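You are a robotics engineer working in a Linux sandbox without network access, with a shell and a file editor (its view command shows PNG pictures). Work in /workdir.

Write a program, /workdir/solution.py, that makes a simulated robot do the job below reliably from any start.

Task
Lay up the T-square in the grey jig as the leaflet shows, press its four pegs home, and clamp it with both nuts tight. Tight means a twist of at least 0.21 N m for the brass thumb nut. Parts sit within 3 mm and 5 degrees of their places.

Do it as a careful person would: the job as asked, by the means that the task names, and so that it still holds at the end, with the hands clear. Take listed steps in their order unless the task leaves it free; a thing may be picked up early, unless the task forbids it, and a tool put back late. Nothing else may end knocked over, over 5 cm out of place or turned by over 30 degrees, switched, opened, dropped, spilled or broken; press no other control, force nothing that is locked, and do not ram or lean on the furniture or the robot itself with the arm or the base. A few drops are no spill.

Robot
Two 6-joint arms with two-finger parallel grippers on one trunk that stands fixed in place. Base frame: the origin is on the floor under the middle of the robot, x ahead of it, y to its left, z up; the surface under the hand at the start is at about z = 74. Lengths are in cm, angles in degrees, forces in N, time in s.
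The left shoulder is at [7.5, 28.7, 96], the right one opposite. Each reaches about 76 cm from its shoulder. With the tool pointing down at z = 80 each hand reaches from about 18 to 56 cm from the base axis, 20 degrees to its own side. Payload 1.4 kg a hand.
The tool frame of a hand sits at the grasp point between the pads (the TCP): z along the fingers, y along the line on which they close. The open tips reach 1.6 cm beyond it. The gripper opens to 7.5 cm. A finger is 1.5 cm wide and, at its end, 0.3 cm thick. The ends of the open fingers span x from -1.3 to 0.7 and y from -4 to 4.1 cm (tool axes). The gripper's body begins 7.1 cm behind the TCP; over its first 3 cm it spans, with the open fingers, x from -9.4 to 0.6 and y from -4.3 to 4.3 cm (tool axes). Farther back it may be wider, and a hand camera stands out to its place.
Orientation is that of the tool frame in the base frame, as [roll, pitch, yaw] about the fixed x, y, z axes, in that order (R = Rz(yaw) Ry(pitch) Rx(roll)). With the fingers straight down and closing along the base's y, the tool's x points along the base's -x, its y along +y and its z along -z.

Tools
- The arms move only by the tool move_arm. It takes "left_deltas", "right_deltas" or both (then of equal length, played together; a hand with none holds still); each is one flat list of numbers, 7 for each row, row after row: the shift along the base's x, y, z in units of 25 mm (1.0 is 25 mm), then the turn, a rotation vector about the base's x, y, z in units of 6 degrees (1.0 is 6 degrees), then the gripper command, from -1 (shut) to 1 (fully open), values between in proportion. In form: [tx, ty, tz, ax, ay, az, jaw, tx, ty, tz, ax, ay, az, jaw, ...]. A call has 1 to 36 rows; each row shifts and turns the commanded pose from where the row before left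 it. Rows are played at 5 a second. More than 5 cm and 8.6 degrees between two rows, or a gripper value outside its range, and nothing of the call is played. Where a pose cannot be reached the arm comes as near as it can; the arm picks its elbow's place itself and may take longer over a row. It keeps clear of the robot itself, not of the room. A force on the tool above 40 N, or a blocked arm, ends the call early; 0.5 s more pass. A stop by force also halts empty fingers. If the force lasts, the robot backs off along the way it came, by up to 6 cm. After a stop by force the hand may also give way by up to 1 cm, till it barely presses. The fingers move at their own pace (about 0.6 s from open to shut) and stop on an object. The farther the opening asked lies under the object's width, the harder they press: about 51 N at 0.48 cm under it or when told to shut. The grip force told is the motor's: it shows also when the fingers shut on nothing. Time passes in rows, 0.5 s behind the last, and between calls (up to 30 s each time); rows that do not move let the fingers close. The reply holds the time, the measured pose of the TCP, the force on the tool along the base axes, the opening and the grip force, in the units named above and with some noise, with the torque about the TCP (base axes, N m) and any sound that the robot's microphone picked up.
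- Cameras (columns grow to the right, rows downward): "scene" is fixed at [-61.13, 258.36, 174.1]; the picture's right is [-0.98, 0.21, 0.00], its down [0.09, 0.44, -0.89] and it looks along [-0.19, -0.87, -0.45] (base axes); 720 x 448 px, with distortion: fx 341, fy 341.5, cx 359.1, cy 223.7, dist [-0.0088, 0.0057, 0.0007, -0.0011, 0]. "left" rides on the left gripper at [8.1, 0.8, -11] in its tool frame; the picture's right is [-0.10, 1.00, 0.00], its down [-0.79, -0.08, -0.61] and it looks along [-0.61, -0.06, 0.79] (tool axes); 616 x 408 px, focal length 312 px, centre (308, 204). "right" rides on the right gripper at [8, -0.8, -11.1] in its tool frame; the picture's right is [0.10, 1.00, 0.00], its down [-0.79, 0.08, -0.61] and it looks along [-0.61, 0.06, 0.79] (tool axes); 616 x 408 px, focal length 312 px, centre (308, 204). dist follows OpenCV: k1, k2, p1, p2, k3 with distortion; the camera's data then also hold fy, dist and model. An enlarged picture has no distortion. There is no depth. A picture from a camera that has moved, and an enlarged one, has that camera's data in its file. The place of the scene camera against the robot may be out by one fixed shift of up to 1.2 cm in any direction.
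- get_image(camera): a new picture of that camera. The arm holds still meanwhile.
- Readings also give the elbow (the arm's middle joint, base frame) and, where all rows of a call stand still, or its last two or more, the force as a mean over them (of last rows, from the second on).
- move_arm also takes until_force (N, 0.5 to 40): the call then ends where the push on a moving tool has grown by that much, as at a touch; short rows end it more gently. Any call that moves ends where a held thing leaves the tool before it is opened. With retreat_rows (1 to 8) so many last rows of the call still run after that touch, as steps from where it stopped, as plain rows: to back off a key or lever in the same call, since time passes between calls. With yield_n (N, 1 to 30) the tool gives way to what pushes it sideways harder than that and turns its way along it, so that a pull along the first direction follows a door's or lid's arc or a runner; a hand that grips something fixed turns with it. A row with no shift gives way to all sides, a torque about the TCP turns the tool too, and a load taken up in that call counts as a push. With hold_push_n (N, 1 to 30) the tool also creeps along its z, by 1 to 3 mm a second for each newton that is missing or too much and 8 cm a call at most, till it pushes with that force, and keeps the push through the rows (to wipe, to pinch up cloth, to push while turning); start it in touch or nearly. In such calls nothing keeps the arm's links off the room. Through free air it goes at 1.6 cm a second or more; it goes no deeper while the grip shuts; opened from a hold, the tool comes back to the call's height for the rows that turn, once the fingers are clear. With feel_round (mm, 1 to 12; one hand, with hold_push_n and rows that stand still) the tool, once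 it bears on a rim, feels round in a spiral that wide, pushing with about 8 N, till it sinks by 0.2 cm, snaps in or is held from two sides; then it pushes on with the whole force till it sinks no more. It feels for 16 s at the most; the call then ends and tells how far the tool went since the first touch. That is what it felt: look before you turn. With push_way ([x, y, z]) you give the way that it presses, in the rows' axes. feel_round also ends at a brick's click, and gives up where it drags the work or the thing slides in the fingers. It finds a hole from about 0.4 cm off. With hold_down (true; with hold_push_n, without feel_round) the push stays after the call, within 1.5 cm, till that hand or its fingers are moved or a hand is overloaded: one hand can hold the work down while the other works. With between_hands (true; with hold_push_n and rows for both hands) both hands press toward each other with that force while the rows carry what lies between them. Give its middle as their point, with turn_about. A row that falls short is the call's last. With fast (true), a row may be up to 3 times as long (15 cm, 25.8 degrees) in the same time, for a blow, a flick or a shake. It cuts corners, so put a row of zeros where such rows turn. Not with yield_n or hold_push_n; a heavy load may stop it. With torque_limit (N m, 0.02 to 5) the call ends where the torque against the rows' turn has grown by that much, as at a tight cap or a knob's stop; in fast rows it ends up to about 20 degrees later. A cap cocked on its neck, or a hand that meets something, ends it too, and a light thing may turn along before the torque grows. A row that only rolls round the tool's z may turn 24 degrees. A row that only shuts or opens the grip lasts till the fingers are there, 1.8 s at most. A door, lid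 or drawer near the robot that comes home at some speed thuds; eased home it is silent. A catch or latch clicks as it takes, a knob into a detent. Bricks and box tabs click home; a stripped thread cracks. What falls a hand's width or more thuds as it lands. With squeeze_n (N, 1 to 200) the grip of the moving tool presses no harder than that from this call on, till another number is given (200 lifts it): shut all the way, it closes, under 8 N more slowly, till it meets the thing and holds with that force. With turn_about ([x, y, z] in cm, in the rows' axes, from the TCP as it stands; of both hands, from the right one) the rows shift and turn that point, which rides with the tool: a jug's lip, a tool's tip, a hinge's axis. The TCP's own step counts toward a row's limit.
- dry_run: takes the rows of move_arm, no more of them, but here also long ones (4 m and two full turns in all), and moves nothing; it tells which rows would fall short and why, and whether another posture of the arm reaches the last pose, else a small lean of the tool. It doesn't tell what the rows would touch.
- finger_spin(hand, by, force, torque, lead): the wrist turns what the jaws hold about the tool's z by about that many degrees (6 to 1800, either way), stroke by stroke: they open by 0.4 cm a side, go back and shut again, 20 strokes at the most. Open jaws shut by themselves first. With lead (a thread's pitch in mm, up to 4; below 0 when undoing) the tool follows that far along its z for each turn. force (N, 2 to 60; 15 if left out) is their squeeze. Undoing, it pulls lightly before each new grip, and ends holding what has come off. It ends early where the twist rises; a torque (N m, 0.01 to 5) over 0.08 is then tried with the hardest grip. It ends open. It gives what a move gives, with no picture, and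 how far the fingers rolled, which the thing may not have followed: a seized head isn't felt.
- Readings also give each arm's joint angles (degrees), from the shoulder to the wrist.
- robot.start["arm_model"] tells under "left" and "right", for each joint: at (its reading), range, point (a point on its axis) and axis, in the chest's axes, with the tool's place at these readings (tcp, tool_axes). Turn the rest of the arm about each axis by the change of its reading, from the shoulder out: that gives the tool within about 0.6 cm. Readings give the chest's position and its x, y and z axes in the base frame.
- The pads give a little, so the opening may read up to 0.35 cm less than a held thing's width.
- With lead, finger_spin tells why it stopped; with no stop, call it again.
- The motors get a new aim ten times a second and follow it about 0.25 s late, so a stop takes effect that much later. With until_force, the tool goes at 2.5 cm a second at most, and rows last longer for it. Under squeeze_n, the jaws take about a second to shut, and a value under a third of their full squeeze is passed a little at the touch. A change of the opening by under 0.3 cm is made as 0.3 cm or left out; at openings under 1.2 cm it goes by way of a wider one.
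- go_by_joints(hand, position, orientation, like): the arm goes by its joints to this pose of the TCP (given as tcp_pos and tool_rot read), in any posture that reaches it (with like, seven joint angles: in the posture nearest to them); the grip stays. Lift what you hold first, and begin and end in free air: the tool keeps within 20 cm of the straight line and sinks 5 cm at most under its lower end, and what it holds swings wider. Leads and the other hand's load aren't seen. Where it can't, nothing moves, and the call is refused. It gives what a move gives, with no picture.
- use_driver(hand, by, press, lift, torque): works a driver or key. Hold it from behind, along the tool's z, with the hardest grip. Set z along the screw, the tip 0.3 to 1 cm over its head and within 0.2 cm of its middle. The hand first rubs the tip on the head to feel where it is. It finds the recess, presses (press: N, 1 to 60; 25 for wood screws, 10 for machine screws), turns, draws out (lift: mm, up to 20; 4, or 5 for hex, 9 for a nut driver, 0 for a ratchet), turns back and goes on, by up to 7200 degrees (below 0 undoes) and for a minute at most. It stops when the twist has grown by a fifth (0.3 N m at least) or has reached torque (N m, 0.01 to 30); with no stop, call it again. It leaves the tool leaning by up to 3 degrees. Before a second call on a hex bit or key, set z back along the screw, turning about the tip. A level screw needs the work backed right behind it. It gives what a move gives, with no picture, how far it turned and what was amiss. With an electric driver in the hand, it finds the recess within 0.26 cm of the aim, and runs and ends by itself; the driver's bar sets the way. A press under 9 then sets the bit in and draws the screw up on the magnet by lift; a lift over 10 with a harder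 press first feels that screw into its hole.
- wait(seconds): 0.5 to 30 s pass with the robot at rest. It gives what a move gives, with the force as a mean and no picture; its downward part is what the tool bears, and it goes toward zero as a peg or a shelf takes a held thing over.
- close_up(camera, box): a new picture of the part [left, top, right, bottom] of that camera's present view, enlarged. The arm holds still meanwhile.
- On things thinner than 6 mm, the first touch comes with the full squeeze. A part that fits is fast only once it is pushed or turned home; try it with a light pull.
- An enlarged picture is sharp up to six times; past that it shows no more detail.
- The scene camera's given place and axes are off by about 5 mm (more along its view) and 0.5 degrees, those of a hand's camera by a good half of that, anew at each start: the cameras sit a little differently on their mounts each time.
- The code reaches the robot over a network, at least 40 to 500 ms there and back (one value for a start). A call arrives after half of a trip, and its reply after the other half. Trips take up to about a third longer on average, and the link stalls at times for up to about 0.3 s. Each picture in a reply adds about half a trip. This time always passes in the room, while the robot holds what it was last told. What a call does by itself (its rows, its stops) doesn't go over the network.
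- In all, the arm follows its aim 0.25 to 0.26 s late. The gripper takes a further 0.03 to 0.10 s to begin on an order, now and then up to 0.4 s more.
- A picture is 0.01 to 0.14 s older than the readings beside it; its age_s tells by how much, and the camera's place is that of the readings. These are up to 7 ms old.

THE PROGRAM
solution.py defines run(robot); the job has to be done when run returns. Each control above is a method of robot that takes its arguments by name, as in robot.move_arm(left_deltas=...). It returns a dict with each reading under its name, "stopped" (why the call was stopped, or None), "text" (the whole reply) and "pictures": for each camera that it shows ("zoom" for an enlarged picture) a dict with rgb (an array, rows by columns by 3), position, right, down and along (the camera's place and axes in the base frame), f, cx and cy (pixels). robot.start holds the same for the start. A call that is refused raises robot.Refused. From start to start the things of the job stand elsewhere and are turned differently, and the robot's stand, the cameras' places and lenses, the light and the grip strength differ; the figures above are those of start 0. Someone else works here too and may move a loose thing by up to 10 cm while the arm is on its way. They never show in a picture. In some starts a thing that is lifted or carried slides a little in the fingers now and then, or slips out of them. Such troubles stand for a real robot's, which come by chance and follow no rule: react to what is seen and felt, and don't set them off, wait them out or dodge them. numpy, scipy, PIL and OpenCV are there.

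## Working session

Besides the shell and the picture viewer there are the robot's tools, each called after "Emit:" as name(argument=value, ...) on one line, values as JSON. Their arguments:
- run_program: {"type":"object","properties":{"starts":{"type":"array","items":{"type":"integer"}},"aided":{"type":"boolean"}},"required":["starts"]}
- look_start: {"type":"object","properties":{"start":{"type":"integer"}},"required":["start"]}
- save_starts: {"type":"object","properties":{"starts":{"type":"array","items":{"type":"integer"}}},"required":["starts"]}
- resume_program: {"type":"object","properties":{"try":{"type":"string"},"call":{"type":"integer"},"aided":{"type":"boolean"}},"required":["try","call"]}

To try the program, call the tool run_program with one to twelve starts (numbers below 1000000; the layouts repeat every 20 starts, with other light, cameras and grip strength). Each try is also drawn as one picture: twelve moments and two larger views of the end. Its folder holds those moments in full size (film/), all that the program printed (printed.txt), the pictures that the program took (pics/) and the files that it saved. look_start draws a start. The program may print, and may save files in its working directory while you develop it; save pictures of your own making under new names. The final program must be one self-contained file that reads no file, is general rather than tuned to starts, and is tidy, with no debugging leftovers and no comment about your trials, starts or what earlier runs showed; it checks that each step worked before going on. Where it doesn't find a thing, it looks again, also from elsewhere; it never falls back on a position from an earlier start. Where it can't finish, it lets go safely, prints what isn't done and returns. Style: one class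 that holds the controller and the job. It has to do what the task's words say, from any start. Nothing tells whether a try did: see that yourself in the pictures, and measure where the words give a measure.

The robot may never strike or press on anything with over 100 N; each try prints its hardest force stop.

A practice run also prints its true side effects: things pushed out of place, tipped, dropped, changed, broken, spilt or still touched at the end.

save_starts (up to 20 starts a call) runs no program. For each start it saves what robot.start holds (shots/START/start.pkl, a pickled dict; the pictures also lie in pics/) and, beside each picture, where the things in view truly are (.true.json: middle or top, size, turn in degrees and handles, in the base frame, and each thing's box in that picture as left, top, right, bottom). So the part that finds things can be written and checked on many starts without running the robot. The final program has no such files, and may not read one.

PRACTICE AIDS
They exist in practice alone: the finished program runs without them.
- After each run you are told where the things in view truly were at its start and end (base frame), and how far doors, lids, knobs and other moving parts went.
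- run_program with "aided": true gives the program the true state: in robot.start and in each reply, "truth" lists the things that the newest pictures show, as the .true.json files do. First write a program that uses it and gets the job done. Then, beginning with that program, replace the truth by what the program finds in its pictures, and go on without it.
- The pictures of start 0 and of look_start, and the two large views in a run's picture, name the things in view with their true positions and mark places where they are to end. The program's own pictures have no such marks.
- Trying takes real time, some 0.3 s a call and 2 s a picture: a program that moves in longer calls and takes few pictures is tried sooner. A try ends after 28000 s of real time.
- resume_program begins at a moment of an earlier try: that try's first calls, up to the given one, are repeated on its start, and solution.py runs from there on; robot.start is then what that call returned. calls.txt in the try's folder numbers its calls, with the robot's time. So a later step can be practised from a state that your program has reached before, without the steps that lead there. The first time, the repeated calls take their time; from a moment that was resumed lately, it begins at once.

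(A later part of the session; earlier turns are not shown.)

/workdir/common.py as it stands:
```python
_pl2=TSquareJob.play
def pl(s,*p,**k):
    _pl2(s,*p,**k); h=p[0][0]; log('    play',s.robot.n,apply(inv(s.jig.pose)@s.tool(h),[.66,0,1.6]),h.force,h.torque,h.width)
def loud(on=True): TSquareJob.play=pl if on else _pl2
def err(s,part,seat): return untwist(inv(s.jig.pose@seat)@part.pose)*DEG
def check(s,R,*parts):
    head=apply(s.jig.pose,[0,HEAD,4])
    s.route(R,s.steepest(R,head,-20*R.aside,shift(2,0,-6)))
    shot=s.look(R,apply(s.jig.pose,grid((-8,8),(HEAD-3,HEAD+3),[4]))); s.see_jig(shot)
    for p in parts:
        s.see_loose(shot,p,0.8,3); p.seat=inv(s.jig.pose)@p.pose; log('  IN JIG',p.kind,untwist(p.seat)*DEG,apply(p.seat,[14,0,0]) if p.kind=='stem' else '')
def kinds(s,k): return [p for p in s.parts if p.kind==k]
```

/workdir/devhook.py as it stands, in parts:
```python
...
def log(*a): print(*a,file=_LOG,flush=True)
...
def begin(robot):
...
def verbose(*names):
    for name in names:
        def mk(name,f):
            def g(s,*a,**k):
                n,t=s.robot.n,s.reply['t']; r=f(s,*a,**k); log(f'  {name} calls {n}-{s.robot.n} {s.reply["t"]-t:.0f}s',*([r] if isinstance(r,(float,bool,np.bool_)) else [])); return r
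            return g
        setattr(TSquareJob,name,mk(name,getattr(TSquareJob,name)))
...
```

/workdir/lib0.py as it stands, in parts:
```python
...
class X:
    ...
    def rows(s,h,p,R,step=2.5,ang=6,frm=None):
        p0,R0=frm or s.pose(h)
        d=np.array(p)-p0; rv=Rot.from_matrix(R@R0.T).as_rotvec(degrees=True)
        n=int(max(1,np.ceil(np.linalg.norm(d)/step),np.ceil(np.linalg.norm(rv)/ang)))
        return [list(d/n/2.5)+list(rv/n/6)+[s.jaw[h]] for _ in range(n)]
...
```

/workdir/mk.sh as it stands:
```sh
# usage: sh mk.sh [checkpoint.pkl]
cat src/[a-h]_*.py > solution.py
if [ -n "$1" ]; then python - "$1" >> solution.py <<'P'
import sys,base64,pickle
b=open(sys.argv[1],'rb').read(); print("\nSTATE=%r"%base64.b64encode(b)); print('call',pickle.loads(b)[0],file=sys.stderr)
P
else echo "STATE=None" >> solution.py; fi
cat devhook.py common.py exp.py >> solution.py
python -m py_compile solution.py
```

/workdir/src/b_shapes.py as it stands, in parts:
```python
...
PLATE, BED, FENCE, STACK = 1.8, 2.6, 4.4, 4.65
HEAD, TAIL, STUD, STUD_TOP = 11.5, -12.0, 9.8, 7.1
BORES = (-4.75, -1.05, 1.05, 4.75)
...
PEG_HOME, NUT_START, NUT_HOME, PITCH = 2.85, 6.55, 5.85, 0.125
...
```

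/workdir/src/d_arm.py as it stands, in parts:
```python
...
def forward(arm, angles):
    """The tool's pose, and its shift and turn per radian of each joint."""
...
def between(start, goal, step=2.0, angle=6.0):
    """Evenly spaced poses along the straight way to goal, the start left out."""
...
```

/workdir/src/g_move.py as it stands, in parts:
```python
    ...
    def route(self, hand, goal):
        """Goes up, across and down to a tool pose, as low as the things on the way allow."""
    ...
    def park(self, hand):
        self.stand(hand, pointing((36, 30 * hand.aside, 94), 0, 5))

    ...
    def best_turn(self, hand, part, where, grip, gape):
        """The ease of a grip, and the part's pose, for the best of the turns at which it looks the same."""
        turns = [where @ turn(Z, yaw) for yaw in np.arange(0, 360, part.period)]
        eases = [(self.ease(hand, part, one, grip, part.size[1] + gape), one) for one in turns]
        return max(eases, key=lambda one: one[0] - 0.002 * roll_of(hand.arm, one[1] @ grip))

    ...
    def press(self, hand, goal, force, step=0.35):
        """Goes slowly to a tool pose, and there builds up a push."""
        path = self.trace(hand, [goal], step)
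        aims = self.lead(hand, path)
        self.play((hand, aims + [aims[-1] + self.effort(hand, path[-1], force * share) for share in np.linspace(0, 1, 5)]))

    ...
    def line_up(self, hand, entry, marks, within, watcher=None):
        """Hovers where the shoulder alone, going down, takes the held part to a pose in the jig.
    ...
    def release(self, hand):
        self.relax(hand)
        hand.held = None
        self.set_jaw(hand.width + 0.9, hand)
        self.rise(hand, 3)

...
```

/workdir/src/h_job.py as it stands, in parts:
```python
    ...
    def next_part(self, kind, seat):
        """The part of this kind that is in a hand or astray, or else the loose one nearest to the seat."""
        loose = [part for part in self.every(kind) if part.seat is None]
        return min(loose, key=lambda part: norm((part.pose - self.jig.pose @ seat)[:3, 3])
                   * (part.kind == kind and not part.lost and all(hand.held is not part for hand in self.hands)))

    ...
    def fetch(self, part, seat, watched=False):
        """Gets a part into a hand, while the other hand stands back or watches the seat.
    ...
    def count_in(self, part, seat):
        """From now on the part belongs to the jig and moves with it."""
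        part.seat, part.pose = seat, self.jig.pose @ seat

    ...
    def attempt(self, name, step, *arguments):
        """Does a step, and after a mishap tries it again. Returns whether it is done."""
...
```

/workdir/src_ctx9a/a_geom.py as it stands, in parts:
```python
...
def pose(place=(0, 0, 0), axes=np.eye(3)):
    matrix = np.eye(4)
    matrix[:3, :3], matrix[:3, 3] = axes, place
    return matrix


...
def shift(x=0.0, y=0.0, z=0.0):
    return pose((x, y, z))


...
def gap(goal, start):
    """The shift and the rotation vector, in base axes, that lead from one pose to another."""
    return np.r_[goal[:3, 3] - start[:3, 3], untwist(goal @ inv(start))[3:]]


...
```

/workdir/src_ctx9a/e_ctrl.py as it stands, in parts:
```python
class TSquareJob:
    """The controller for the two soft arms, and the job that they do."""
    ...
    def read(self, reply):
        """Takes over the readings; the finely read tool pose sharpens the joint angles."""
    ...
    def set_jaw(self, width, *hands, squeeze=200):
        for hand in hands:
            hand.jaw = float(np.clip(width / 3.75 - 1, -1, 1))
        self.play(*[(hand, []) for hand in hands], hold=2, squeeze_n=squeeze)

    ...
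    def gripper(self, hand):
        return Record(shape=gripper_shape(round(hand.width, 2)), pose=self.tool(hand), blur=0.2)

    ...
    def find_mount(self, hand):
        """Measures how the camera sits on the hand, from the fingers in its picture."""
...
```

```bash
cd /workdir && cat > drop.py <<'E'
DROPS={'peg':1}
RND=np.random.default_rng(int(time.time()*1000)%100000)
_lu=TSquareJob.line_up
def _lineup(s,hand,entry,*a,**k):
    part=hand.held; key=(getattr(s,'index',0),part.kind); s.dropped=getattr(s,'dropped',{})
    if s.dropped.get(key,0)<DROPS.get(part.kind,0):
        s.dropped[key]=s.dropped.get(key,0)+1
        frac=RND.uniform(.12,.97)
        def play(plan,**k):
            h,aims=plan; n=max(2,int(len(aims)*frac)); rows=[]; wide=(h.width+1.6)/3.75-1
            for j,aim in enumerate(aims[:n]+[aims[n-1]]*3):
                h.aim=aim
                for g in between(h.sent,forward(h.arm,aim)[0],4.8,8.4):
                    way,h.sent=gap(g,h.sent),g; rows+=[*way[:3]/2.5,*np.degrees(way[3:])/6,-1 if j<n-1 else wide]
            for i in range(0,len(rows),252): s.read(s.robot.move_arm(**{h.side+'_deltas':rows[i:i+252]}))
            del s.play; s.set_jaw(0,h); log('DROP',part.kind,round(frac,2),part.pose[:3,3]); raise RuntimeError('dropped on purpose')
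        s.play=play
    return _lu(s,hand,entry,*a,**k)
TSquareJob.line_up=_lineup
E
cat >> common.py <<'E'
_ssp=search_stray_peg
def search_stray_peg(shots,screens,places):
    r=_ssp(shots,screens,places); log('   stray',shots[-1].n,round(float(r[0]),2),r[1],r[2],r[3])
    pickle.dump(dict(shots=[dict(camera=x.camera,tool=x.gripper.pose,width=x.hand.width,views=[(cv2.imencode('.jpg',v.rgb,[1,97])[1],v.focal,v.centre) for v in x.views]) for x in shots],screens=[(t.kind,t.pose) for t in screens],places=places,r=r),open(f'stray_{shots[-1].n}.pkl','wb'))
    return r
verbose('nudge','stand_up','put_back')
E
cat drop.py > exp.py; cat >> exp.py <<'E'
STOP=99
def try_peg(s,i):
    seat=shift(BORES[3-i],HEAD,PEG_HOME+.3); peg=s.next_part('peg',seat)
    hand,seat=s.fetch(peg,seat)
    if (s.index,'peg') not in getattr(s,'dropped',{}): s.line_up(hand,shift(z=1.5)@seat,np.zeros((1,3)),.04)
    where=shift(-8.5,-13+5*i,PLATE); goal=s.best_turn(hand,peg,s.jig.pose@shift(z=.5)@where,inv(hand.grip),.8)[1]@inv(hand.grip)
    s.route(hand,shift(z=2.5)@goal); s.press(hand,shift(z=-.5)@goal,-2*Z); s.release(hand); s.count_in(peg,where)
def run(robot):
    s=begin(robot)
    for h in s.hands: s.find_mount(h)
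    s.attempt('find',s.find_things); s.attempt('draw',s.draw_jig)
    for i in range(4):
        if not s.attempt('peg',lambda:try_peg(s,i)): log('FAILED'); break
    for h in s.hands: s.park(h)
E
sh mk.sh
```

```text
(no output)
```

Emit:
run_program(starts=[100,101,102,103])

```text
start 100: the program crashed; ended at 91 s after 57 calls; force stops 0; side effects: ts jig was pushed out of place; ts peg0 is still touched; picture: runs/057_start100/film.png
truly, at the start (base frame, cm): dark head cheek middle [54.5, 24.0, 76.3], turned -90.0 degrees; long stem middle [70.9, -6.5, 76.0], turned -90.0 degrees; red head cheek middle [54.5, 32.0, 76.1], turned -90.0 degrees; clamping bar middle [57.5, 16.2, 76.4], turned -90.0 degrees; filler block middle [67.5, -29.0, 76.0], turned -90.0 degrees; filler block middle [67.5, -37.0, 76.0], turned -90.0 degrees; brass thumb nut middle [49.5, -29.0, 75.6], turned -90.0 degrees; brass thumb nut middle [49.5, -37.0, 75.6], turned -90.0 degrees; birch peg middle [58.0, -27.5, 76.3], turned -90.0 degrees; birch peg middle [58.0, -32.0, 76.3], turned -90.0 degrees; birch peg middle [58.0, -36.5, 76.3], turned -90.0 degrees; birch peg middle [58.0, -41.0, 76.3], turned -90.0 degrees; squaring jig middle [54.3, -6.5, 78.4], turned -90.0 degrees; square board middle [58.5, -5.0, 74.9], turned -90.0 degrees
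truly, at the end (base frame, cm): dark head cheek middle [54.5, 24.0, 76.3], turned -90.0 degrees; long stem middle [70.9, -6.5, 76.0], turned -90.0 degrees; red head cheek middle [54.5, 32.0, 76.1], turned -90.0 degrees; clamping bar middle [57.5, 16.2, 76.4], turned -90.0 degrees; filler block middle [67.5, -29.0, 76.0], turned -90.0 degrees; filler block middle [67.5, -37.0, 76.0], turned -90.0 degrees; brass thumb nut middle [49.5, -29.0, 75.6], turned -90.0 degrees; birch peg middle [57.8, -27.5, 78.5], turned -90.0 degrees; birch peg middle [58.0, -32.0, 76.3], turned -90.0 degrees; birch peg middle [58.0, -36.5, 76.3], turned -90.0 degrees; birch peg middle [58.0, -41.0, 76.3], turned -90.0 degrees; square board middle [58.5, -5.0, 74.9], turned -90.0 degrees; squaring jig middle [45.8, -6.7, 78.4], turned -100.0 degrees; square leaflet middle [86.5, -6.4, 87.3], turned -89.0 degrees
Traceback (most recent call last):
  File "solution.py", line 1940, in run
    if not s.attempt('peg',lambda:try_peg(s,i)): log('FAILED'); break
           ~~~~~~~~~^^^^^^^^^^^^^^^^^^^^^^^^^^^
  File "solution.py", line 1780, in attempt
    step(*arguments)
    ~~~~^^^^^^^^^^^^
  File "solution.py", line 1940, in <lambda>
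    if not s.attempt('peg',lambda:try_peg(s,i)): log('FAILED'); break
                                  ~~~~~~~^^^^^
  File "solution.py", line 1932, in try_peg
    if (s.index,'peg') not in getattr(s,'dropped',{}): s.line_up(hand,shift(z=1.5)@seat,np.zeros((1,3)),.04)
        ^^^^^^^
AttributeError: 'TSquareJob' object has no attribute 'index'

start 101: the program crashed; ended at 91 s after 57 calls; force stops 0; side effects: ts jig was pushed out of place; ts peg0 is still touched; picture: runs/057_start101/film.png
truly, at the start (base frame, cm): dark head cheek middle [54.5, 24.0, 76.3], turned -90.0 degrees; long stem middle [70.9, -6.5, 76.0], turned -90.0 degrees; red head cheek middle [54.5, 32.0, 76.1], turned -90.0 degrees; clamping bar middle [57.5, 16.2, 76.4], turned -90.0 degrees; filler block middle [67.5, -37.0, 76.0], turned -90.0 degrees; brass thumb nut middle [49.5, -29.0, 75.6], turned -90.0 degrees; brass thumb nut middle [49.5, -37.0, 75.6], turned -90.0 degrees; birch peg middle [58.0, -27.5, 76.3], turned -90.0 degrees; birch peg middle [58.0, -32.0, 76.3], turned -90.0 degrees; birch peg middle [58.0, -36.5, 76.3], turned -90.0 degrees; birch peg middle [58.0, -41.0, 76.3], turned -90.0 degrees; squaring jig middle [54.3, -6.5, 78.4], turned -90.0 degrees; square board middle [58.5, -5.0, 74.9], turned -90.0 degrees
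truly, at the end (base frame, cm): dark head cheek middle [54.5, 24.0, 76.3], turned -90.0 degrees; long stem middle [70.9, -6.5, 76.0], turned -90.0 degrees; red head cheek middle [54.5, 32.0, 76.1], turned -90.0 degrees; clamping bar middle [57.5, 16.2, 76.4], turned -90.0 degrees; filler block middle [67.5, -29.0, 76.0], turned -90.0 degrees; filler block middle [67.5, -37.0, 76.0], turned -90.0 degrees; brass thumb nut middle [49.5, -29.0, 75.6], turned -90.0 degrees; birch peg middle [57.7, -27.5, 78.5], turned -85.0 degrees; birch peg middle [58.0, -32.0, 76.3], turned -90.0 degrees; birch peg middle [58.0, -36.5, 76.3], turned -90.0 degrees; birch peg middle [58.0, -41.0, 76.3], turned -90.0 degrees; square board middle [58.5, -5.0, 74.9], turned -90.0 degrees; squaring jig middle [46.0, -6.6, 78.4], turned -99.0 degrees; square leaflet middle [86.1, -0.6, 87.3], turned -90.0 degrees; label feeder middle [63.1, -58.0, 54.7], turned -90.0 degrees
Traceback (most recent call last):
  File "solution.py", line 1940, in run
    if not s.attempt('peg',lambda:try_peg(s,i)): log('FAILED'); break
           ~~~~~~~~~^^^^^^^^^^^^^^^^^^^^^^^^^^^
  File "solution.py", line 1780, in attempt
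    step(*arguments)
    ~~~~^^^^^^^^^^^^
  File "solution.py", line 1940, in <lambda>
    if not s.attempt('peg',lambda:try_peg(s,i)): log('FAILED'); break
                                  ~~~~~~~^^^^^
  File "solution.py", line 1932, in try_peg
    if (s.index,'peg') not in getattr(s,'dropped',{}): s.line_up(hand,shift(z=1.5)@seat,np.zeros((1,3)),.04)
        ^^^^^^^
AttributeError: 'TSquareJob' object has no attribute 'index'

start 102: the program crashed; ended at 91 s after 55 calls; force stops 0; side effects: ts jig was pushed out of place; ts peg0 is still touched; picture: runs/057_start102/film.png
truly, at the start (base frame, cm): dark head cheek middle [54.5, 24.0, 76.3], turned -90.0 degrees; long stem middle [70.9, -6.5, 76.0], turned -90.0 degrees; red head cheek middle [54.5, 32.0, 76.1], turned -90.0 degrees; clamping bar middle [57.5, 16.2, 76.4], turned -90.0 degrees; filler block middle [67.5, -29.0, 76.0], turned -90.0 degrees; filler block middle [67.5, -37.0, 76.0], turned -90.0 degrees; brass thumb nut middle [49.5, -29.0, 75.6], turned -90.0 degrees; brass thumb nut middle [49.5, -37.0, 75.6], turned -90.0 degrees; birch peg middle [58.0, -27.5, 76.3], turned -90.0 degrees; birch peg middle [58.0, -32.0, 76.3], turned -90.0 degrees; birch peg middle [58.0, -36.5, 76.3], turned -90.0 degrees; birch peg middle [58.0, -41.0, 76.3], turned -90.0 degrees; squaring jig middle [54.3, -6.5, 78.4], turned -90.0 degrees; square board middle [58.5, -5.0, 74.9], turned -90.0 degrees
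truly, at the end (base frame, cm): dark head cheek middle [54.5, 24.0, 76.3], turned -90.0 degrees; long stem middle [70.9, -6.5, 76.0], turned -90.0 degrees; red head cheek middle [54.5, 32.0, 76.1], turned -90.0 degrees; clamping bar middle [57.5, 16.2, 76.4], turned -90.0 degrees; filler block middle [67.5, -29.0, 76.0], turned -90.0 degrees; filler block middle [67.5, -37.0, 76.0], turned -90.0 degrees; brass thumb nut middle [49.5, -29.0, 75.6], turned -90.0 degrees; birch peg middle [57.7, -27.5, 78.3], turned -91.0 degrees; birch peg middle [58.0, -32.0, 76.3], turned -90.0 degrees; birch peg middle [58.0, -36.5, 76.3], turned -90.0 degrees; birch peg middle [58.0, -41.0, 76.3], turned -90.0 degrees; square board middle [58.5, -5.0, 74.9], turned -90.0 degrees; squaring jig middle [45.7, -6.9, 78.4], turned -99.0 degrees; square leaflet middle [86.3, -6.3, 87.3], turned -91.0 degrees
Traceback (most recent call last):
  File "solution.py", line 1940, in run
    if not s.attempt('peg',lambda:try_peg(s,i)): log('FAILED'); break
           ~~~~~~~~~^^^^^^^^^^^^^^^^^^^^^^^^^^^
  File "solution.py", line 1780, in attempt
    step(*arguments)
    ~~~~^^^^^^^^^^^^
  File "solution.py", line 1940, in <lambda>
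    if not s.attempt('peg',lambda:try_peg(s,i)): log('FAILED'); break
                                  ~~~~~~~^^^^^
  File "solution.py", line 1932, in try_peg
    if (s.index,'peg') not in getattr(s,'dropped',{}): s.line_up(hand,shift(z=1.5)@seat,np.zeros((1,3)),.04)
        ^^^^^^^
AttributeError: 'TSquareJob' object has no attribute 'index'

start 103: the program crashed; ended at 105 s after 56 calls; force stops 0; side effects: ts jig was pushed out of place; ts peg0 is still touched; picture: runs/057_start103/film.png
truly, at the start (base frame, cm): dark head cheek middle [54.5, 24.0, 76.3], turned -90.0 degrees; long stem middle [70.9, -6.5, 76.0], turned -90.0 degrees; red head cheek middle [54.5, 32.0, 76.1], turned -90.0 degrees; clamping bar middle [57.5, 16.2, 76.4], turned -90.0 degrees; filler block middle [67.5, -29.0, 76.0], turned -90.0 degrees; filler block middle [67.5, -37.0, 76.0], turned -90.0 degrees; brass thumb nut middle [49.5, -29.0, 75.6], turned -90.0 degrees; brass thumb nut middle [49.5, -37.0, 75.6], turned -90.0 degrees; birch peg middle [58.0, -27.5, 76.3], turned -90.0 degrees; birch peg middle [58.0, -32.0, 76.3], turned -90.0 degrees; birch peg middle [58.0, -36.5, 76.3], turned -90.0 degrees; birch peg middle [58.0, -41.0, 76.3], turned -90.0 degrees; squaring jig middle [54.3, -6.5, 78.4], turned -90.0 degrees; square board middle [58.5, -5.0, 74.9], turned -90.0 degrees
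truly, at the end (base frame, cm): dark head cheek middle [54.5, 24.0, 76.3], turned -90.0 degrees; long stem middle [70.9, -6.5, 76.0], turned -90.0 degrees; red head cheek middle [54.5, 32.0, 76.1], turned -90.0 degrees; clamping bar middle [57.5, 16.2, 76.4], turned -90.0 degrees; filler block middle [67.5, -29.0, 76.0], turned -90.0 degrees; filler block middle [67.5, -37.0, 76.0], turned -90.0 degrees; brass thumb nut middle [49.5, -29.0, 75.6], turned -90.0 degrees; birch peg middle [57.7, -27.5, 78.5], turned -90.0 degrees; birch peg middle [58.0, -32.0, 76.3], turned -90.0 degrees; birch peg middle [58.0, -36.5, 76.3], turned -90.0 degrees; birch peg middle [58.0, -41.0, 76.3], turned -90.0 degrees; square board middle [58.5, -5.0, 74.9], turned -90.0 degrees; squaring jig middle [45.8, -6.7, 78.4], turned -100.0 degrees; square leaflet middle [86.2, -5.1, 87.3], turned -89.0 degrees
Traceback (most recent call last):
  File "solution.py", line 1940, in run
    if not s.attempt('peg',lambda:try_peg(s,i)): log('FAILED'); break
           ~~~~~~~~~^^^^^^^^^^^^^^^^^^^^^^^^^^^
  File "solution.py", line 1780, in attempt
    step(*arguments)
    ~~~~^^^^^^^^^^^^
  File "solution.py", line 1940, in <lambda>
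    if not s.attempt('peg',lambda:try_peg(s,i)): log('FAILED'); break
                                  ~~~~~~~^^^^^
  File "solution.py", line 1932, in try_peg
    if (s.index,'peg') not in getattr(s,'dropped',{}): s.line_up(hand,shift(z=1.5)@seat,np.zeros((1,3)),.04)
        ^^^^^^^
AttributeError: 'TSquareJob' object has no attribute 'index'
```

```bash
cd /workdir && sed -n '/^STOP=99/,$p' exp.py > exp_drop_tail.py && sed '/^STOP=99/,$d' exp_full.py > logs.py && cat logs.py drop.py exp_drop_tail.py > exp.py && sh mk.sh && grep -c "^def run" solution.py && tail -15 solution.py | head -3
```

```text
2
TSquareJob.line_up=_lineup
STOP=99
def try_peg(s,i):
```

Emit:
run_program(starts=[100,101,102])

```text
start 100: the program ran to its end; ended at 279 s after 177 calls; force stops 0; side effects: ts jig was pushed out of place; picture: runs/058_start100/film.png
truly, at the start (base frame, cm): dark head cheek middle [54.5, 24.0, 76.3], turned -90.0 degrees; long stem middle [70.9, -6.5, 76.0], turned -90.0 degrees; red head cheek middle [54.5, 32.0, 76.1], turned -90.0 degrees; clamping bar middle [57.5, 16.2, 76.4], turned -90.0 degrees; filler block middle [67.5, -29.0, 76.0], turned -90.0 degrees; filler block middle [67.5, -37.0, 76.0], turned -90.0 degrees; brass thumb nut middle [49.5, -29.0, 75.6], turned -90.0 degrees; brass thumb nut middle [49.5, -37.0, 75.6], turned -90.0 degrees; birch peg middle [58.0, -27.5, 76.3], turned -90.0 degrees; birch peg middle [58.0, -32.0, 76.3], turned -90.0 degrees; birch peg middle [58.0, -36.5, 76.3], turned -90.0 degrees; birch peg middle [58.0, -41.0, 76.3], turned -90.0 degrees; squaring jig middle [54.3, -6.5, 78.4], turned -90.0 degrees; square board middle [58.5, -5.0, 74.9], turned -90.0 degrees
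truly, at the end (base frame, cm): dark head cheek middle [54.5, 24.0, 76.3], turned -90.0 degrees; long stem middle [70.9, -6.5, 76.0], turned -90.0 degrees; red head cheek middle [54.5, 32.0, 76.1], turned -90.0 degrees; clamping bar middle [57.5, 16.2, 76.4], turned -90.0 degrees; filler block middle [67.5, -29.0, 76.0], turned -90.0 degrees; filler block middle [67.5, -37.0, 76.0], turned -90.0 degrees; brass thumb nut middle [49.5, -29.0, 75.6], turned -90.0 degrees; brass thumb nut middle [49.5, -37.0, 75.6], turned -90.0 degrees; birch peg middle [34.9, -18.1, 78.1], turned -71.0 degrees; birch peg middle [53.0, -4.4, 77.1], turned 4.0 degrees; birch peg middle [58.0, -36.5, 76.3], turned -90.0 degrees; birch peg middle [58.0, -41.0, 76.3], turned -90.0 degrees; squaring jig middle [45.9, -6.6, 78.4], turned -99.0 degrees; square board middle [58.5, -5.0, 74.9], turned -90.0 degrees
While trying to peg: dropped on purpose.
While trying to peg: dropped on purpose.
While trying to peg: the right hand cannot get to [53.2 -4.3 78.7].
While trying to peg: the right hand cannot get to [52.9 -4.4 78.7].
While trying to peg: the right hand cannot get to [53.2 -4.2 78.7].
While trying to peg: the right hand cannot get to [53.  -4.2 78.8].

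start 101: the program ran to its end; ended at 201 s after 124 calls; force stops 0; side effects: ts jig was pushed out of place; picture: runs/058_start101/film.png
truly, at the start (base frame, cm): dark head cheek middle [54.5, 24.0, 76.3], turned -90.0 degrees; long stem middle [70.9, -6.5, 76.0], turned -90.0 degrees; red head cheek middle [54.5, 32.0, 76.1], turned -90.0 degrees; clamping bar middle [57.5, 16.2, 76.4], turned -90.0 degrees; filler block middle [67.5, -37.0, 76.0], turned -90.0 degrees; brass thumb nut middle [49.5, -29.0, 75.6], turned -90.0 degrees; brass thumb nut middle [49.5, -37.0, 75.6], turned -90.0 degrees; birch peg middle [58.0, -27.5, 76.3], turned -90.0 degrees; birch peg middle [58.0, -32.0, 76.3], turned -90.0 degrees; birch peg middle [58.0, -36.5, 76.3], turned -90.0 degrees; birch peg middle [58.0, -41.0, 76.3], turned -90.0 degrees; squaring jig middle [54.3, -6.5, 78.4], turned -90.0 degrees; square board middle [58.5, -5.0, 74.9], turned -90.0 degrees
truly, at the end (base frame, cm): dark head cheek middle [54.5, 24.0, 76.3], turned -90.0 degrees; long stem middle [70.9, -6.5, 76.0], turned -90.0 degrees; red head cheek middle [54.5, 32.0, 76.1], turned -90.0 degrees; clamping bar middle [57.5, 16.2, 76.4], turned -90.0 degrees; filler block middle [67.5, -29.0, 76.0], turned -90.0 degrees; filler block middle [67.5, -37.0, 76.0], turned -90.0 degrees; brass thumb nut middle [49.5, -29.0, 75.6], turned -90.0 degrees; brass thumb nut middle [49.5, -37.0, 75.6], turned -90.0 degrees; birch peg middle [56.7, -4.6, 77.1], turned 1.0 degrees; birch peg middle [58.0, -32.0, 76.3], turned -90.0 degrees; birch peg middle [58.0, -36.5, 76.3], turned -90.0 degrees; birch peg middle [58.0, -41.0, 76.3], turned -90.0 degrees; squaring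 jig middle [46.0, -6.7, 78.4], turned -100.0 degrees; square board middle [58.5, -5.0, 74.9], turned -90.0 degrees
While trying to peg: dropped on purpose.
While trying to peg: the right hand cannot get to [57.2 -4.9 78.7].
While trying to peg: the right hand cannot get to [57.2 -4.8 78.7].
While trying to peg: the right hand cannot get to [57.2 -4.8 78.7].
While trying to peg: the right hand cannot get to [56.9 -5.1 78.8].

start 102: the program ran to its end; ended at 953 s after 611 calls; force stops 0; side effects: ts jig was pushed out of place; picture: runs/058_start102/film.png
truly, at the start (base frame, cm): dark head cheek middle [54.5, 24.0, 76.3], turned -90.0 degrees; long stem middle [70.9, -6.5, 76.0], turned -90.0 degrees; red head cheek middle [54.5, 32.0, 76.1], turned -90.0 degrees; clamping bar middle [57.5, 16.2, 76.4], turned -90.0 degrees; filler block middle [67.5, -29.0, 76.0], turned -90.0 degrees; filler block middle [67.5, -37.0, 76.0], turned -90.0 degrees; brass thumb nut middle [49.5, -29.0, 75.6], turned -90.0 degrees; brass thumb nut middle [49.5, -37.0, 75.6], turned -90.0 degrees; birch peg middle [58.0, -27.5, 76.3], turned -90.0 degrees; birch peg middle [58.0, -32.0, 76.3], turned -90.0 degrees; birch peg middle [58.0, -36.5, 76.3], turned -90.0 degrees; birch peg middle [58.0, -41.0, 76.3], turned -90.0 degrees; squaring jig middle [54.3, -6.5, 78.4], turned -90.0 degrees; square board middle [58.5, -5.0, 74.9], turned -90.0 degrees
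truly, at the end (base frame, cm): dark head cheek middle [54.5, 24.0, 76.3], turned -90.0 degrees; long stem middle [70.9, -6.5, 76.0], turned -90.0 degrees; red head cheek middle [54.5, 32.0, 76.1], turned -90.0 degrees; clamping bar middle [57.5, 16.2, 76.4], turned -90.0 degrees; filler block middle [67.5, -29.0, 76.0], turned -90.0 degrees; filler block middle [67.5, -37.0, 76.0], turned -90.0 degrees; brass thumb nut middle [49.5, -29.0, 75.6], turned -90.0 degrees; brass thumb nut middle [49.5, -37.0, 75.6], turned -90.0 degrees; birch peg middle [34.7, -18.7, 78.1], turned -87.0 degrees; birch peg middle [35.7, -13.6, 78.1], turned -96.0 degrees; birch peg middle [50.8, -19.2, 77.1], turned 137.0 degrees; birch peg middle [58.0, -41.0, 76.3], turned -90.0 degrees; squaring jig middle [45.7, -6.9, 78.4], turned -99.0 degrees; square board middle [58.5, -5.0, 74.9], turned -90.0 degrees
While trying to peg: dropped on purpose.
While trying to peg: the fallen peg is not where it was.
While trying to peg: the fallen peg is not where it was.
While trying to peg: the fallen peg is not where it was.
While trying to peg: dropped on purpose.
While trying to peg: the peg is not where it was.
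While trying to peg: dropped on purpose.
While trying to peg: the peg is not where it was.
While trying to peg: the fallen peg is not where it was.
While trying to peg: the peg is not where it was.
While trying to peg: the fallen peg cannot be gripped.
```

```bash
cd /workdir && for s in 100 101 102; do echo "=== $s"; sed -n '/STEP 2/,$p' runs/058_start$s/log.txt | cut -c1-170 | head -90; done
```

```text
=== 100
## STEP 2 peg cpu 13 real 20:16:01 rss 196
  grip peg 0.94 right [-0.25  0.    2.  ] 30 at [ 57.4 -27.8  74.9] 0
   see [47] r peg 0.77/7 [ 0.14 -0.18  0.04 -0.24 -0.04 -0.04]
   see [50] r peg 0.81/7 [ 0.08  0.06 -0.07  0.01 -0.02  0.  ]
   see [59] r peg 0.83/7 [-0.06  0.03 -0.08 -0.05 -0.07  0.02]
  pick calls 43-59 19s
DROP peg 0.62 [ 57.3  -10.44  79.46]
!! MISHAP 61 RuntimeError('dropped on purpose') ['<lambda>', 'try_peg', '_lineup', 'g', 'line_up', 'route', 'play']
   stray 73 1.16 [ 58.24 -14.05  76.35] 0 0
  grip peg 0.94 right [-0.25  0.    2.  ] 30 at [ 58.24 -14.05  74.9 ] 15
   see [77] r peg 0.82/7 [-0.07  0.08  0.22 -0.02  0.13 -0.03]
   see [80] r peg 0.84/7 [ 0.11  0.08 -0.21  0.01 -0.14 -0.01]
   see [90] r peg 0.82/7 [-0.02  0.02 -0.15 -0.02  0.24  0.  ]
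  pick calls 73-90 22s
  IN peg [ -8.5 -13.    1.8] 0.0 
== checkpoint 03 call 96 t 150.8
## STEP 3 peg cpu 19 real 20:17:09 rss 196
  grip peg 0.95 right [-0.25  0.    2.  ] 26 at [ 57.2 -32.2  74.9] 0
   see [100] r peg 0.73/7 [ 0.25 -0.17  0.05 -0.21 -0.04 -0.04]
   see [103] r peg 0.81/7 [ 0.05  0.21 -0.05 -0.16 -0.04 -0.04]
   see [109] r peg 0.81/7 [-0.06  0.01 -0.04  0.04  0.25 -0.02]
  pick calls 96-109 15s
DROP peg 0.86 [51.1   0.63 80.77]
!! MISHAP 111 RuntimeError('dropped on purpose') ['<lambda>', 'try_peg', '_lineup', 'g', 'line_up', 'route', 'play']
   stray 125 1.79 [52.61 -4.47 77.1 ] 96 90
  grip fallen peg -0.04 right [-0.1   0.    0.03] 14 at [52.61 -4.47 76.7 ] 96
!! MISHAP 130 RuntimeError('the right hand cannot get to [53.2 -4.3 78.7]') ['<lambda>', 'try_peg', 'fetch', 'make_ready', 'g', 'stand_up', 'g', 'nudge', 'shove', 'travel
   stray 142 1.84 [52.91 -4.47 77.1 ] 96 90
  grip fallen peg -0.04 right [-0.1   0.    0.03] 14 at [52.91 -4.47 76.7 ] 96
!! MISHAP 145 RuntimeError('the right hand cannot get to [52.9 -4.4 78.7]') ['<lambda>', 'try_peg', 'fetch', 'make_ready', 'g', 'stand_up', 'g', 'nudge', 'shove', 'travel
   stray 157 1.84 [52.91 -4.47 77.1 ] 96 90
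  grip fallen peg -0.04 right [-0.1   0.    0.03] 14 at [52.91 -4.47 76.7 ] 96
!! MISHAP 160 RuntimeError('the right hand cannot get to [53.2 -4.2 78.7]') ['<lambda>', 'try_peg', 'fetch', 'make_ready', 'g', 'stand_up', 'g', 'nudge', 'shove', 'travel
   stray 172 1.84 [52.91 -4.47 77.1 ] 96 90
  grip fallen peg -0.04 right [-0.1   0.    0.03] 14 at [52.91 -4.47 76.7 ] 96
!! MISHAP 175 RuntimeError('the right hand cannot get to [53.  -4.2 78.8]') ['<lambda>', 'try_peg', 'fetch', 'make_ready', 'g', 'stand_up', 'g', 'nudge', 'shove', 'travel
FAILED
=== 101
## STEP 2 peg cpu 13 real 20:16:01 rss 197
  grip peg 0.94 right [-0.25  0.    2.  ] 30 at [ 57.6 -28.   74.9] 0
   see [47] r peg 0.72/7 [ 0.16 -0.15 -0.03 -0.14 -0.02 -0.03]
   see [50] r peg 0.76/7 [ 0.21  0.25 -0.08  0.12 -0.01  0.01]
   see [60] r peg 0.80/7 [-0.03  0.02 -0.1  -0.03  1.28  0.01]
  pick calls 43-60 20s
DROP peg 0.79 [55.42 -3.3  80.44]
!! MISHAP 62 RuntimeError('dropped on purpose') ['<lambda>', 'try_peg', '_lineup', 'g', 'line_up', 'route', 'play']
   stray 74 1.49 [56.93 -4.78 77.1 ] 96 90
  grip fallen peg -0.3 right [-0.7   0.    0.03] 38 at [56.93 -4.78 76.7 ] 96
!! MISHAP 77 RuntimeError('the right hand cannot get to [57.2 -4.9 78.7]') ['<lambda>', 'try_peg', 'fetch', 'make_ready', 'g', 'stand_up', 'g', 'nudge', 'shove', 'travel'
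   stray 89 1.62 [56.93 -4.78 77.1 ] 96 90
  grip fallen peg -0.3 right [-0.7   0.    0.03] 38 at [56.93 -4.78 76.7 ] 96
!! MISHAP 92 RuntimeError('the right hand cannot get to [57.2 -4.8 78.7]') ['<lambda>', 'try_peg', 'fetch', 'make_ready', 'g', 'stand_up', 'g', 'nudge', 'shove', 'travel'
   stray 104 1.62 [56.93 -4.78 77.1 ] 96 90
  grip fallen peg -0.3 right [-0.7   0.    0.03] 38 at [56.93 -4.78 76.7 ] 96
!! MISHAP 107 RuntimeError('the right hand cannot get to [57.2 -4.8 78.7]') ['<lambda>', 'try_peg', 'fetch', 'make_ready', 'g', 'stand_up', 'g', 'nudge', 'shove', 'travel
   stray 119 1.56 [56.93 -5.08 77.1 ] 84 90
  grip fallen peg -0.09 right [-0.7   0.    0.03] 26 at [56.93 -5.08 76.7 ] 84
!! MISHAP 122 RuntimeError('the right hand cannot get to [56.9 -5.1 78.8]') ['<lambda>', 'try_peg', 'fetch', 'make_ready', 'g', 'stand_up', 'g', 'nudge', 'shove', 'travel
FAILED
=== 102
## STEP 2 peg cpu 14 real 20:16:04 rss 196
  grip peg 0.95 right [-0.25  0.    2.  ] 26 at [ 57.  -30.6  74.9] 0
   see [47] r peg 0.67/7 [ 0.18  0.08  0.05 -0.06 -0.03  0.02]
   see [50] r peg 0.80/7 [ 0.05  0.31 -0.03  0.03 -0.01 -0.01]
   see [55] r peg 0.82/7 [-0.07  0.01 -0.06  0.    0.52 -0.01]
  pick calls 43-55 12s
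DROP peg 0.25 [ 57.88 -25.15  78.44]
!! MISHAP 57 RuntimeError('dropped on purpose') ['<lambda>', 'try_peg', '_lineup', 'g', 'line_up', 'route', 'play']
   stray 69 1.0 [ 57.61 -30.53  75.3 ] 48 90
  grip fallen peg 0.23 right [0.5  0.   0.03] 14 at [ 57.61 -30.53  74.9 ] 48
   see [73] r fallen peg 0.47/7 [ 1.77  1.    0.48 -0.02  0.06 17.01]
!! MISHAP 73 RuntimeError('the fallen peg is not where it was') ['<lambda>', 'try_peg', 'fetch', 'make_ready', 'g', 'stand_up', 'g', 'pick', 'see_loose']
   stray 85 0.98 [ 58.21 -29.93  75.3 ] 36 90
  grip fallen peg 0.92 right [0.5  0.   0.03] 18 at [ 58.21 -29.93  74.9 ] 36
   see [89] r fallen peg 0.26/7 [ 0.55  0.74  0.05 -0.   -0.01  2.79]
!! MISHAP 89 RuntimeError('the fallen peg is not where it was') ['<lambda>', 'try_peg', 'fetch', 'make_ready', 'g', 'stand_up', 'g', 'pick', 'see_loose']
   stray 101 1.01 [ 58.21 -29.93  75.3 ] 36 90
  grip fallen peg 0.92 right [0.5  0.   0.03] 18 at [ 58.21 -29.93  74.9 ] 36
   see [105] r fallen peg 0.29/7 [-0.69  0.38 -0.11 -0.    0.01  0.33]
!! MISHAP 105 RuntimeError('the fallen peg is not where it was') ['<lambda>', 'try_peg', 'fetch', 'make_ready', 'g', 'stand_up', 'g', 'pick', 'see_loose']
   stray 117 0.97 [ 57.01 -30.23  76.34] 90 45
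  grip fallen peg 0.64 right [-0.7   0.    0.03] 38 at [ 57.01 -29.95  76.06] -90
  nudge calls 117-123 14s
  stand_up calls 117-123 14s
   stray 132 1.17 [ 57.31 -30.25  76.35] 0 0
  grip peg 0.95 right [-0.25  0.    2.  ] 26 at [ 57.31 -30.25  74.9 ] 0
   see [136] r peg 0.76/7 [-0.01 -0.02  0.1  -0.14 -0.02 -0.03]
   see [139] r peg 0.80/7 [ 0.02 -0.12 -0.08  0.1  -0.03 -0.01]
   see [145] r peg 0.81/7 [-0.05  0.01 -0.06  0.02  0.41 -0.01]
  pick calls 132-145 16s
  IN peg [ -8.5 -13.    1.8] 0.0 
== checkpoint 03 call 151 t 229.5
## STEP 3 peg cpu 28 real 20:18:19 rss 196
  grip peg 0.96 right [-0.25  0.    2.  ] 22 at [ 56.6 -35.   74.9] 0
   see [155] r peg 0.69/7 [ 0.3   0.21  0.09 -0.05 -0.02  0.02]
   see [158] r peg 0.77/7 [ 0.08  0.06 -0.03 -0.02 -0.03 -0.02]
   see [170] r peg 0.77/7 [-0.04  0.01 -0.03  0.    0.48 -0.  ]
  pick calls 151-170 27s
DROP peg 0.14 [ 57.05 -34.78  77.97]
!! MISHAP 172 RuntimeError('dropped on purpose') ['<lambda>', 'try_peg', '_lineup', 'g', 'line_up', 'route', 'play']
   stray 184 1.44 [ 58.53 -32.4   75.3 ] 156 90
  grip fallen peg 0.51 right [0.5  0.   0.03] 18 at [ 58.53 -32.4   74.9 ] -24
   see [188] r fallen peg 0.77/7 [-0.09  0.26 -0.   -0.   -0.    3.66]
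   see [191] r fallen peg 0.65/7 [-0.1   0.07  0.29 -0.   -0.13  3.43]
   see [201] r fallen peg 0.73/7 [-0.15  0.01 -0.01 -0.02  0.27 -0.06]
  pick calls 184-201 22s
  put_back calls 201-207 11s
   see [211] r fallen peg 0.85/7 [-0.25  0.26  0.   -0.    0.08 -0.47]
   see [214] r fallen peg 0.82/7 [ 0.08  0.22 -0.15 -0.01  0.04  0.27]
   see [228] r fallen peg 0.47/7 [ 0.06  0.03 -0.12 -0.    0.27  0.02]
   see [228] r fallen peg 0.51/7 [ 0.11  0.03 -0.15 -0.01  0.21  0.01]
   see [228] r fallen peg 0.45/7 [ 0.03  0.03 -0.12  0.    0.28  0.02]
   see [228] r fallen peg 0.51/7 [ 0.12  0.04 -0.1  -0.02  0.01  0.01]
   see [228] r fallen peg 0.46/7 [ 0.01  0.03 -0.15  0.01  0.3   0.02]
   see [228] r fallen peg 0.60/7 [ 0.03  0.04  0.11 -0.08 -1.22 -0.03]
   see [228] r fallen peg 0.42/7 [-0.05  0.02 -0.14  0.    0.15  0.02]
   see [228] r fallen peg 0.72/7 [ 0.07  0.01  0.19  0.06 -2.66  0.1 ]
  pick calls 207-228 28s
  put_back calls 228-234 14s
  stand_up calls 184-234 75s
  grip peg 0.96 right [-0.25  0.    2.  ] 22 at [ 51.18 -22.07  76.77] 8
   see [238] r peg 0.15/7 [-0.07  0.06  0.44  0.17  0.26  0.01]
!! MISHAP 238 RuntimeError('the peg is not where it was') ['<lambda>', 'try_peg', 'fetch', 'g', 'pick', 'see_loose']
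   stray 250 1.85 [ 51.18 -22.97  77.1 ] 96 90
  grip fallen peg -0.11 right [-0.1   0.    0.03] 2 at [ 51.18 -22.97  76.7 ] 96
  nudge calls 250-256 14s
  stand_up calls 250-256 14s
   stray 265 1.16 [ 54.18 -23.87  77.1 ] 72 90
  grip fallen peg -0.08 right [-0.1   0.    0.03] 2 at [ 54.18 -23.87  76.7 ] 72
  nudge calls 265-271 14s
  stand_up calls 265-271 14s
   stray 280 1.21 [ 61.68 -25.67  75.3 ] 72 90
  grip fallen peg 0.61 right [-0.1   0.    0.03] 38 at [ 61.68 -25.67  74.9 ] 72
   see [284] r fallen peg 0.76/7 [ 0.21 -0.05  0.34 -0.    0.09  2.53]
   see [287] r fallen peg 0.71/7 [ 0.37  0.14 -0.16  0.    0.03  0.46]
   see [301] r fallen peg 0.58/7 [ 0.09  0.02 -0.12 -0.    0.59  0.01]
   see [301] r fallen peg 0.62/7 [ 0.13  0.02 -0.09 -0.01  0.32 -0.  ]
  pick calls 280-301 29s
  put_back calls 301-307 12s
   see [311] r fallen peg 0.82/7 [-0.36  0.04 -0.01 -0.    0.11 -0.21]
   see [314] r fallen peg 0.84/7 [ 0.05  0.01 -0.15 -0.01  0.05  0.08]
   see [328] r fallen peg 0.44/7 [ 0.04  0.03 -0.13 -0.02  0.23 -0.  ]
   see [328] r fallen peg 0.51/7 [ 0.08  0.03 -0.13 -0.    0.27  0.01]
   see [328] r fallen peg 0.42/7 [-0.    0.02 -0.11  0.    0.17  0.01]
   see [328] r fallen peg 0.52/7 [ 0.1   0.03 -0.09 -0.01  0.13  0.01]
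   see [328] r fallen peg 0.43/7 [-0.03  0.02 -0.13  0.    0.15  0.01]
   see [328] r fallen peg 0.65/7 [ 0.01  0.03  0.1  -0.1  -1.65 -0.03]
  pick calls 307-328 27s
  put_back calls 328-334 14s
  stand_up calls 280-334 82s
```

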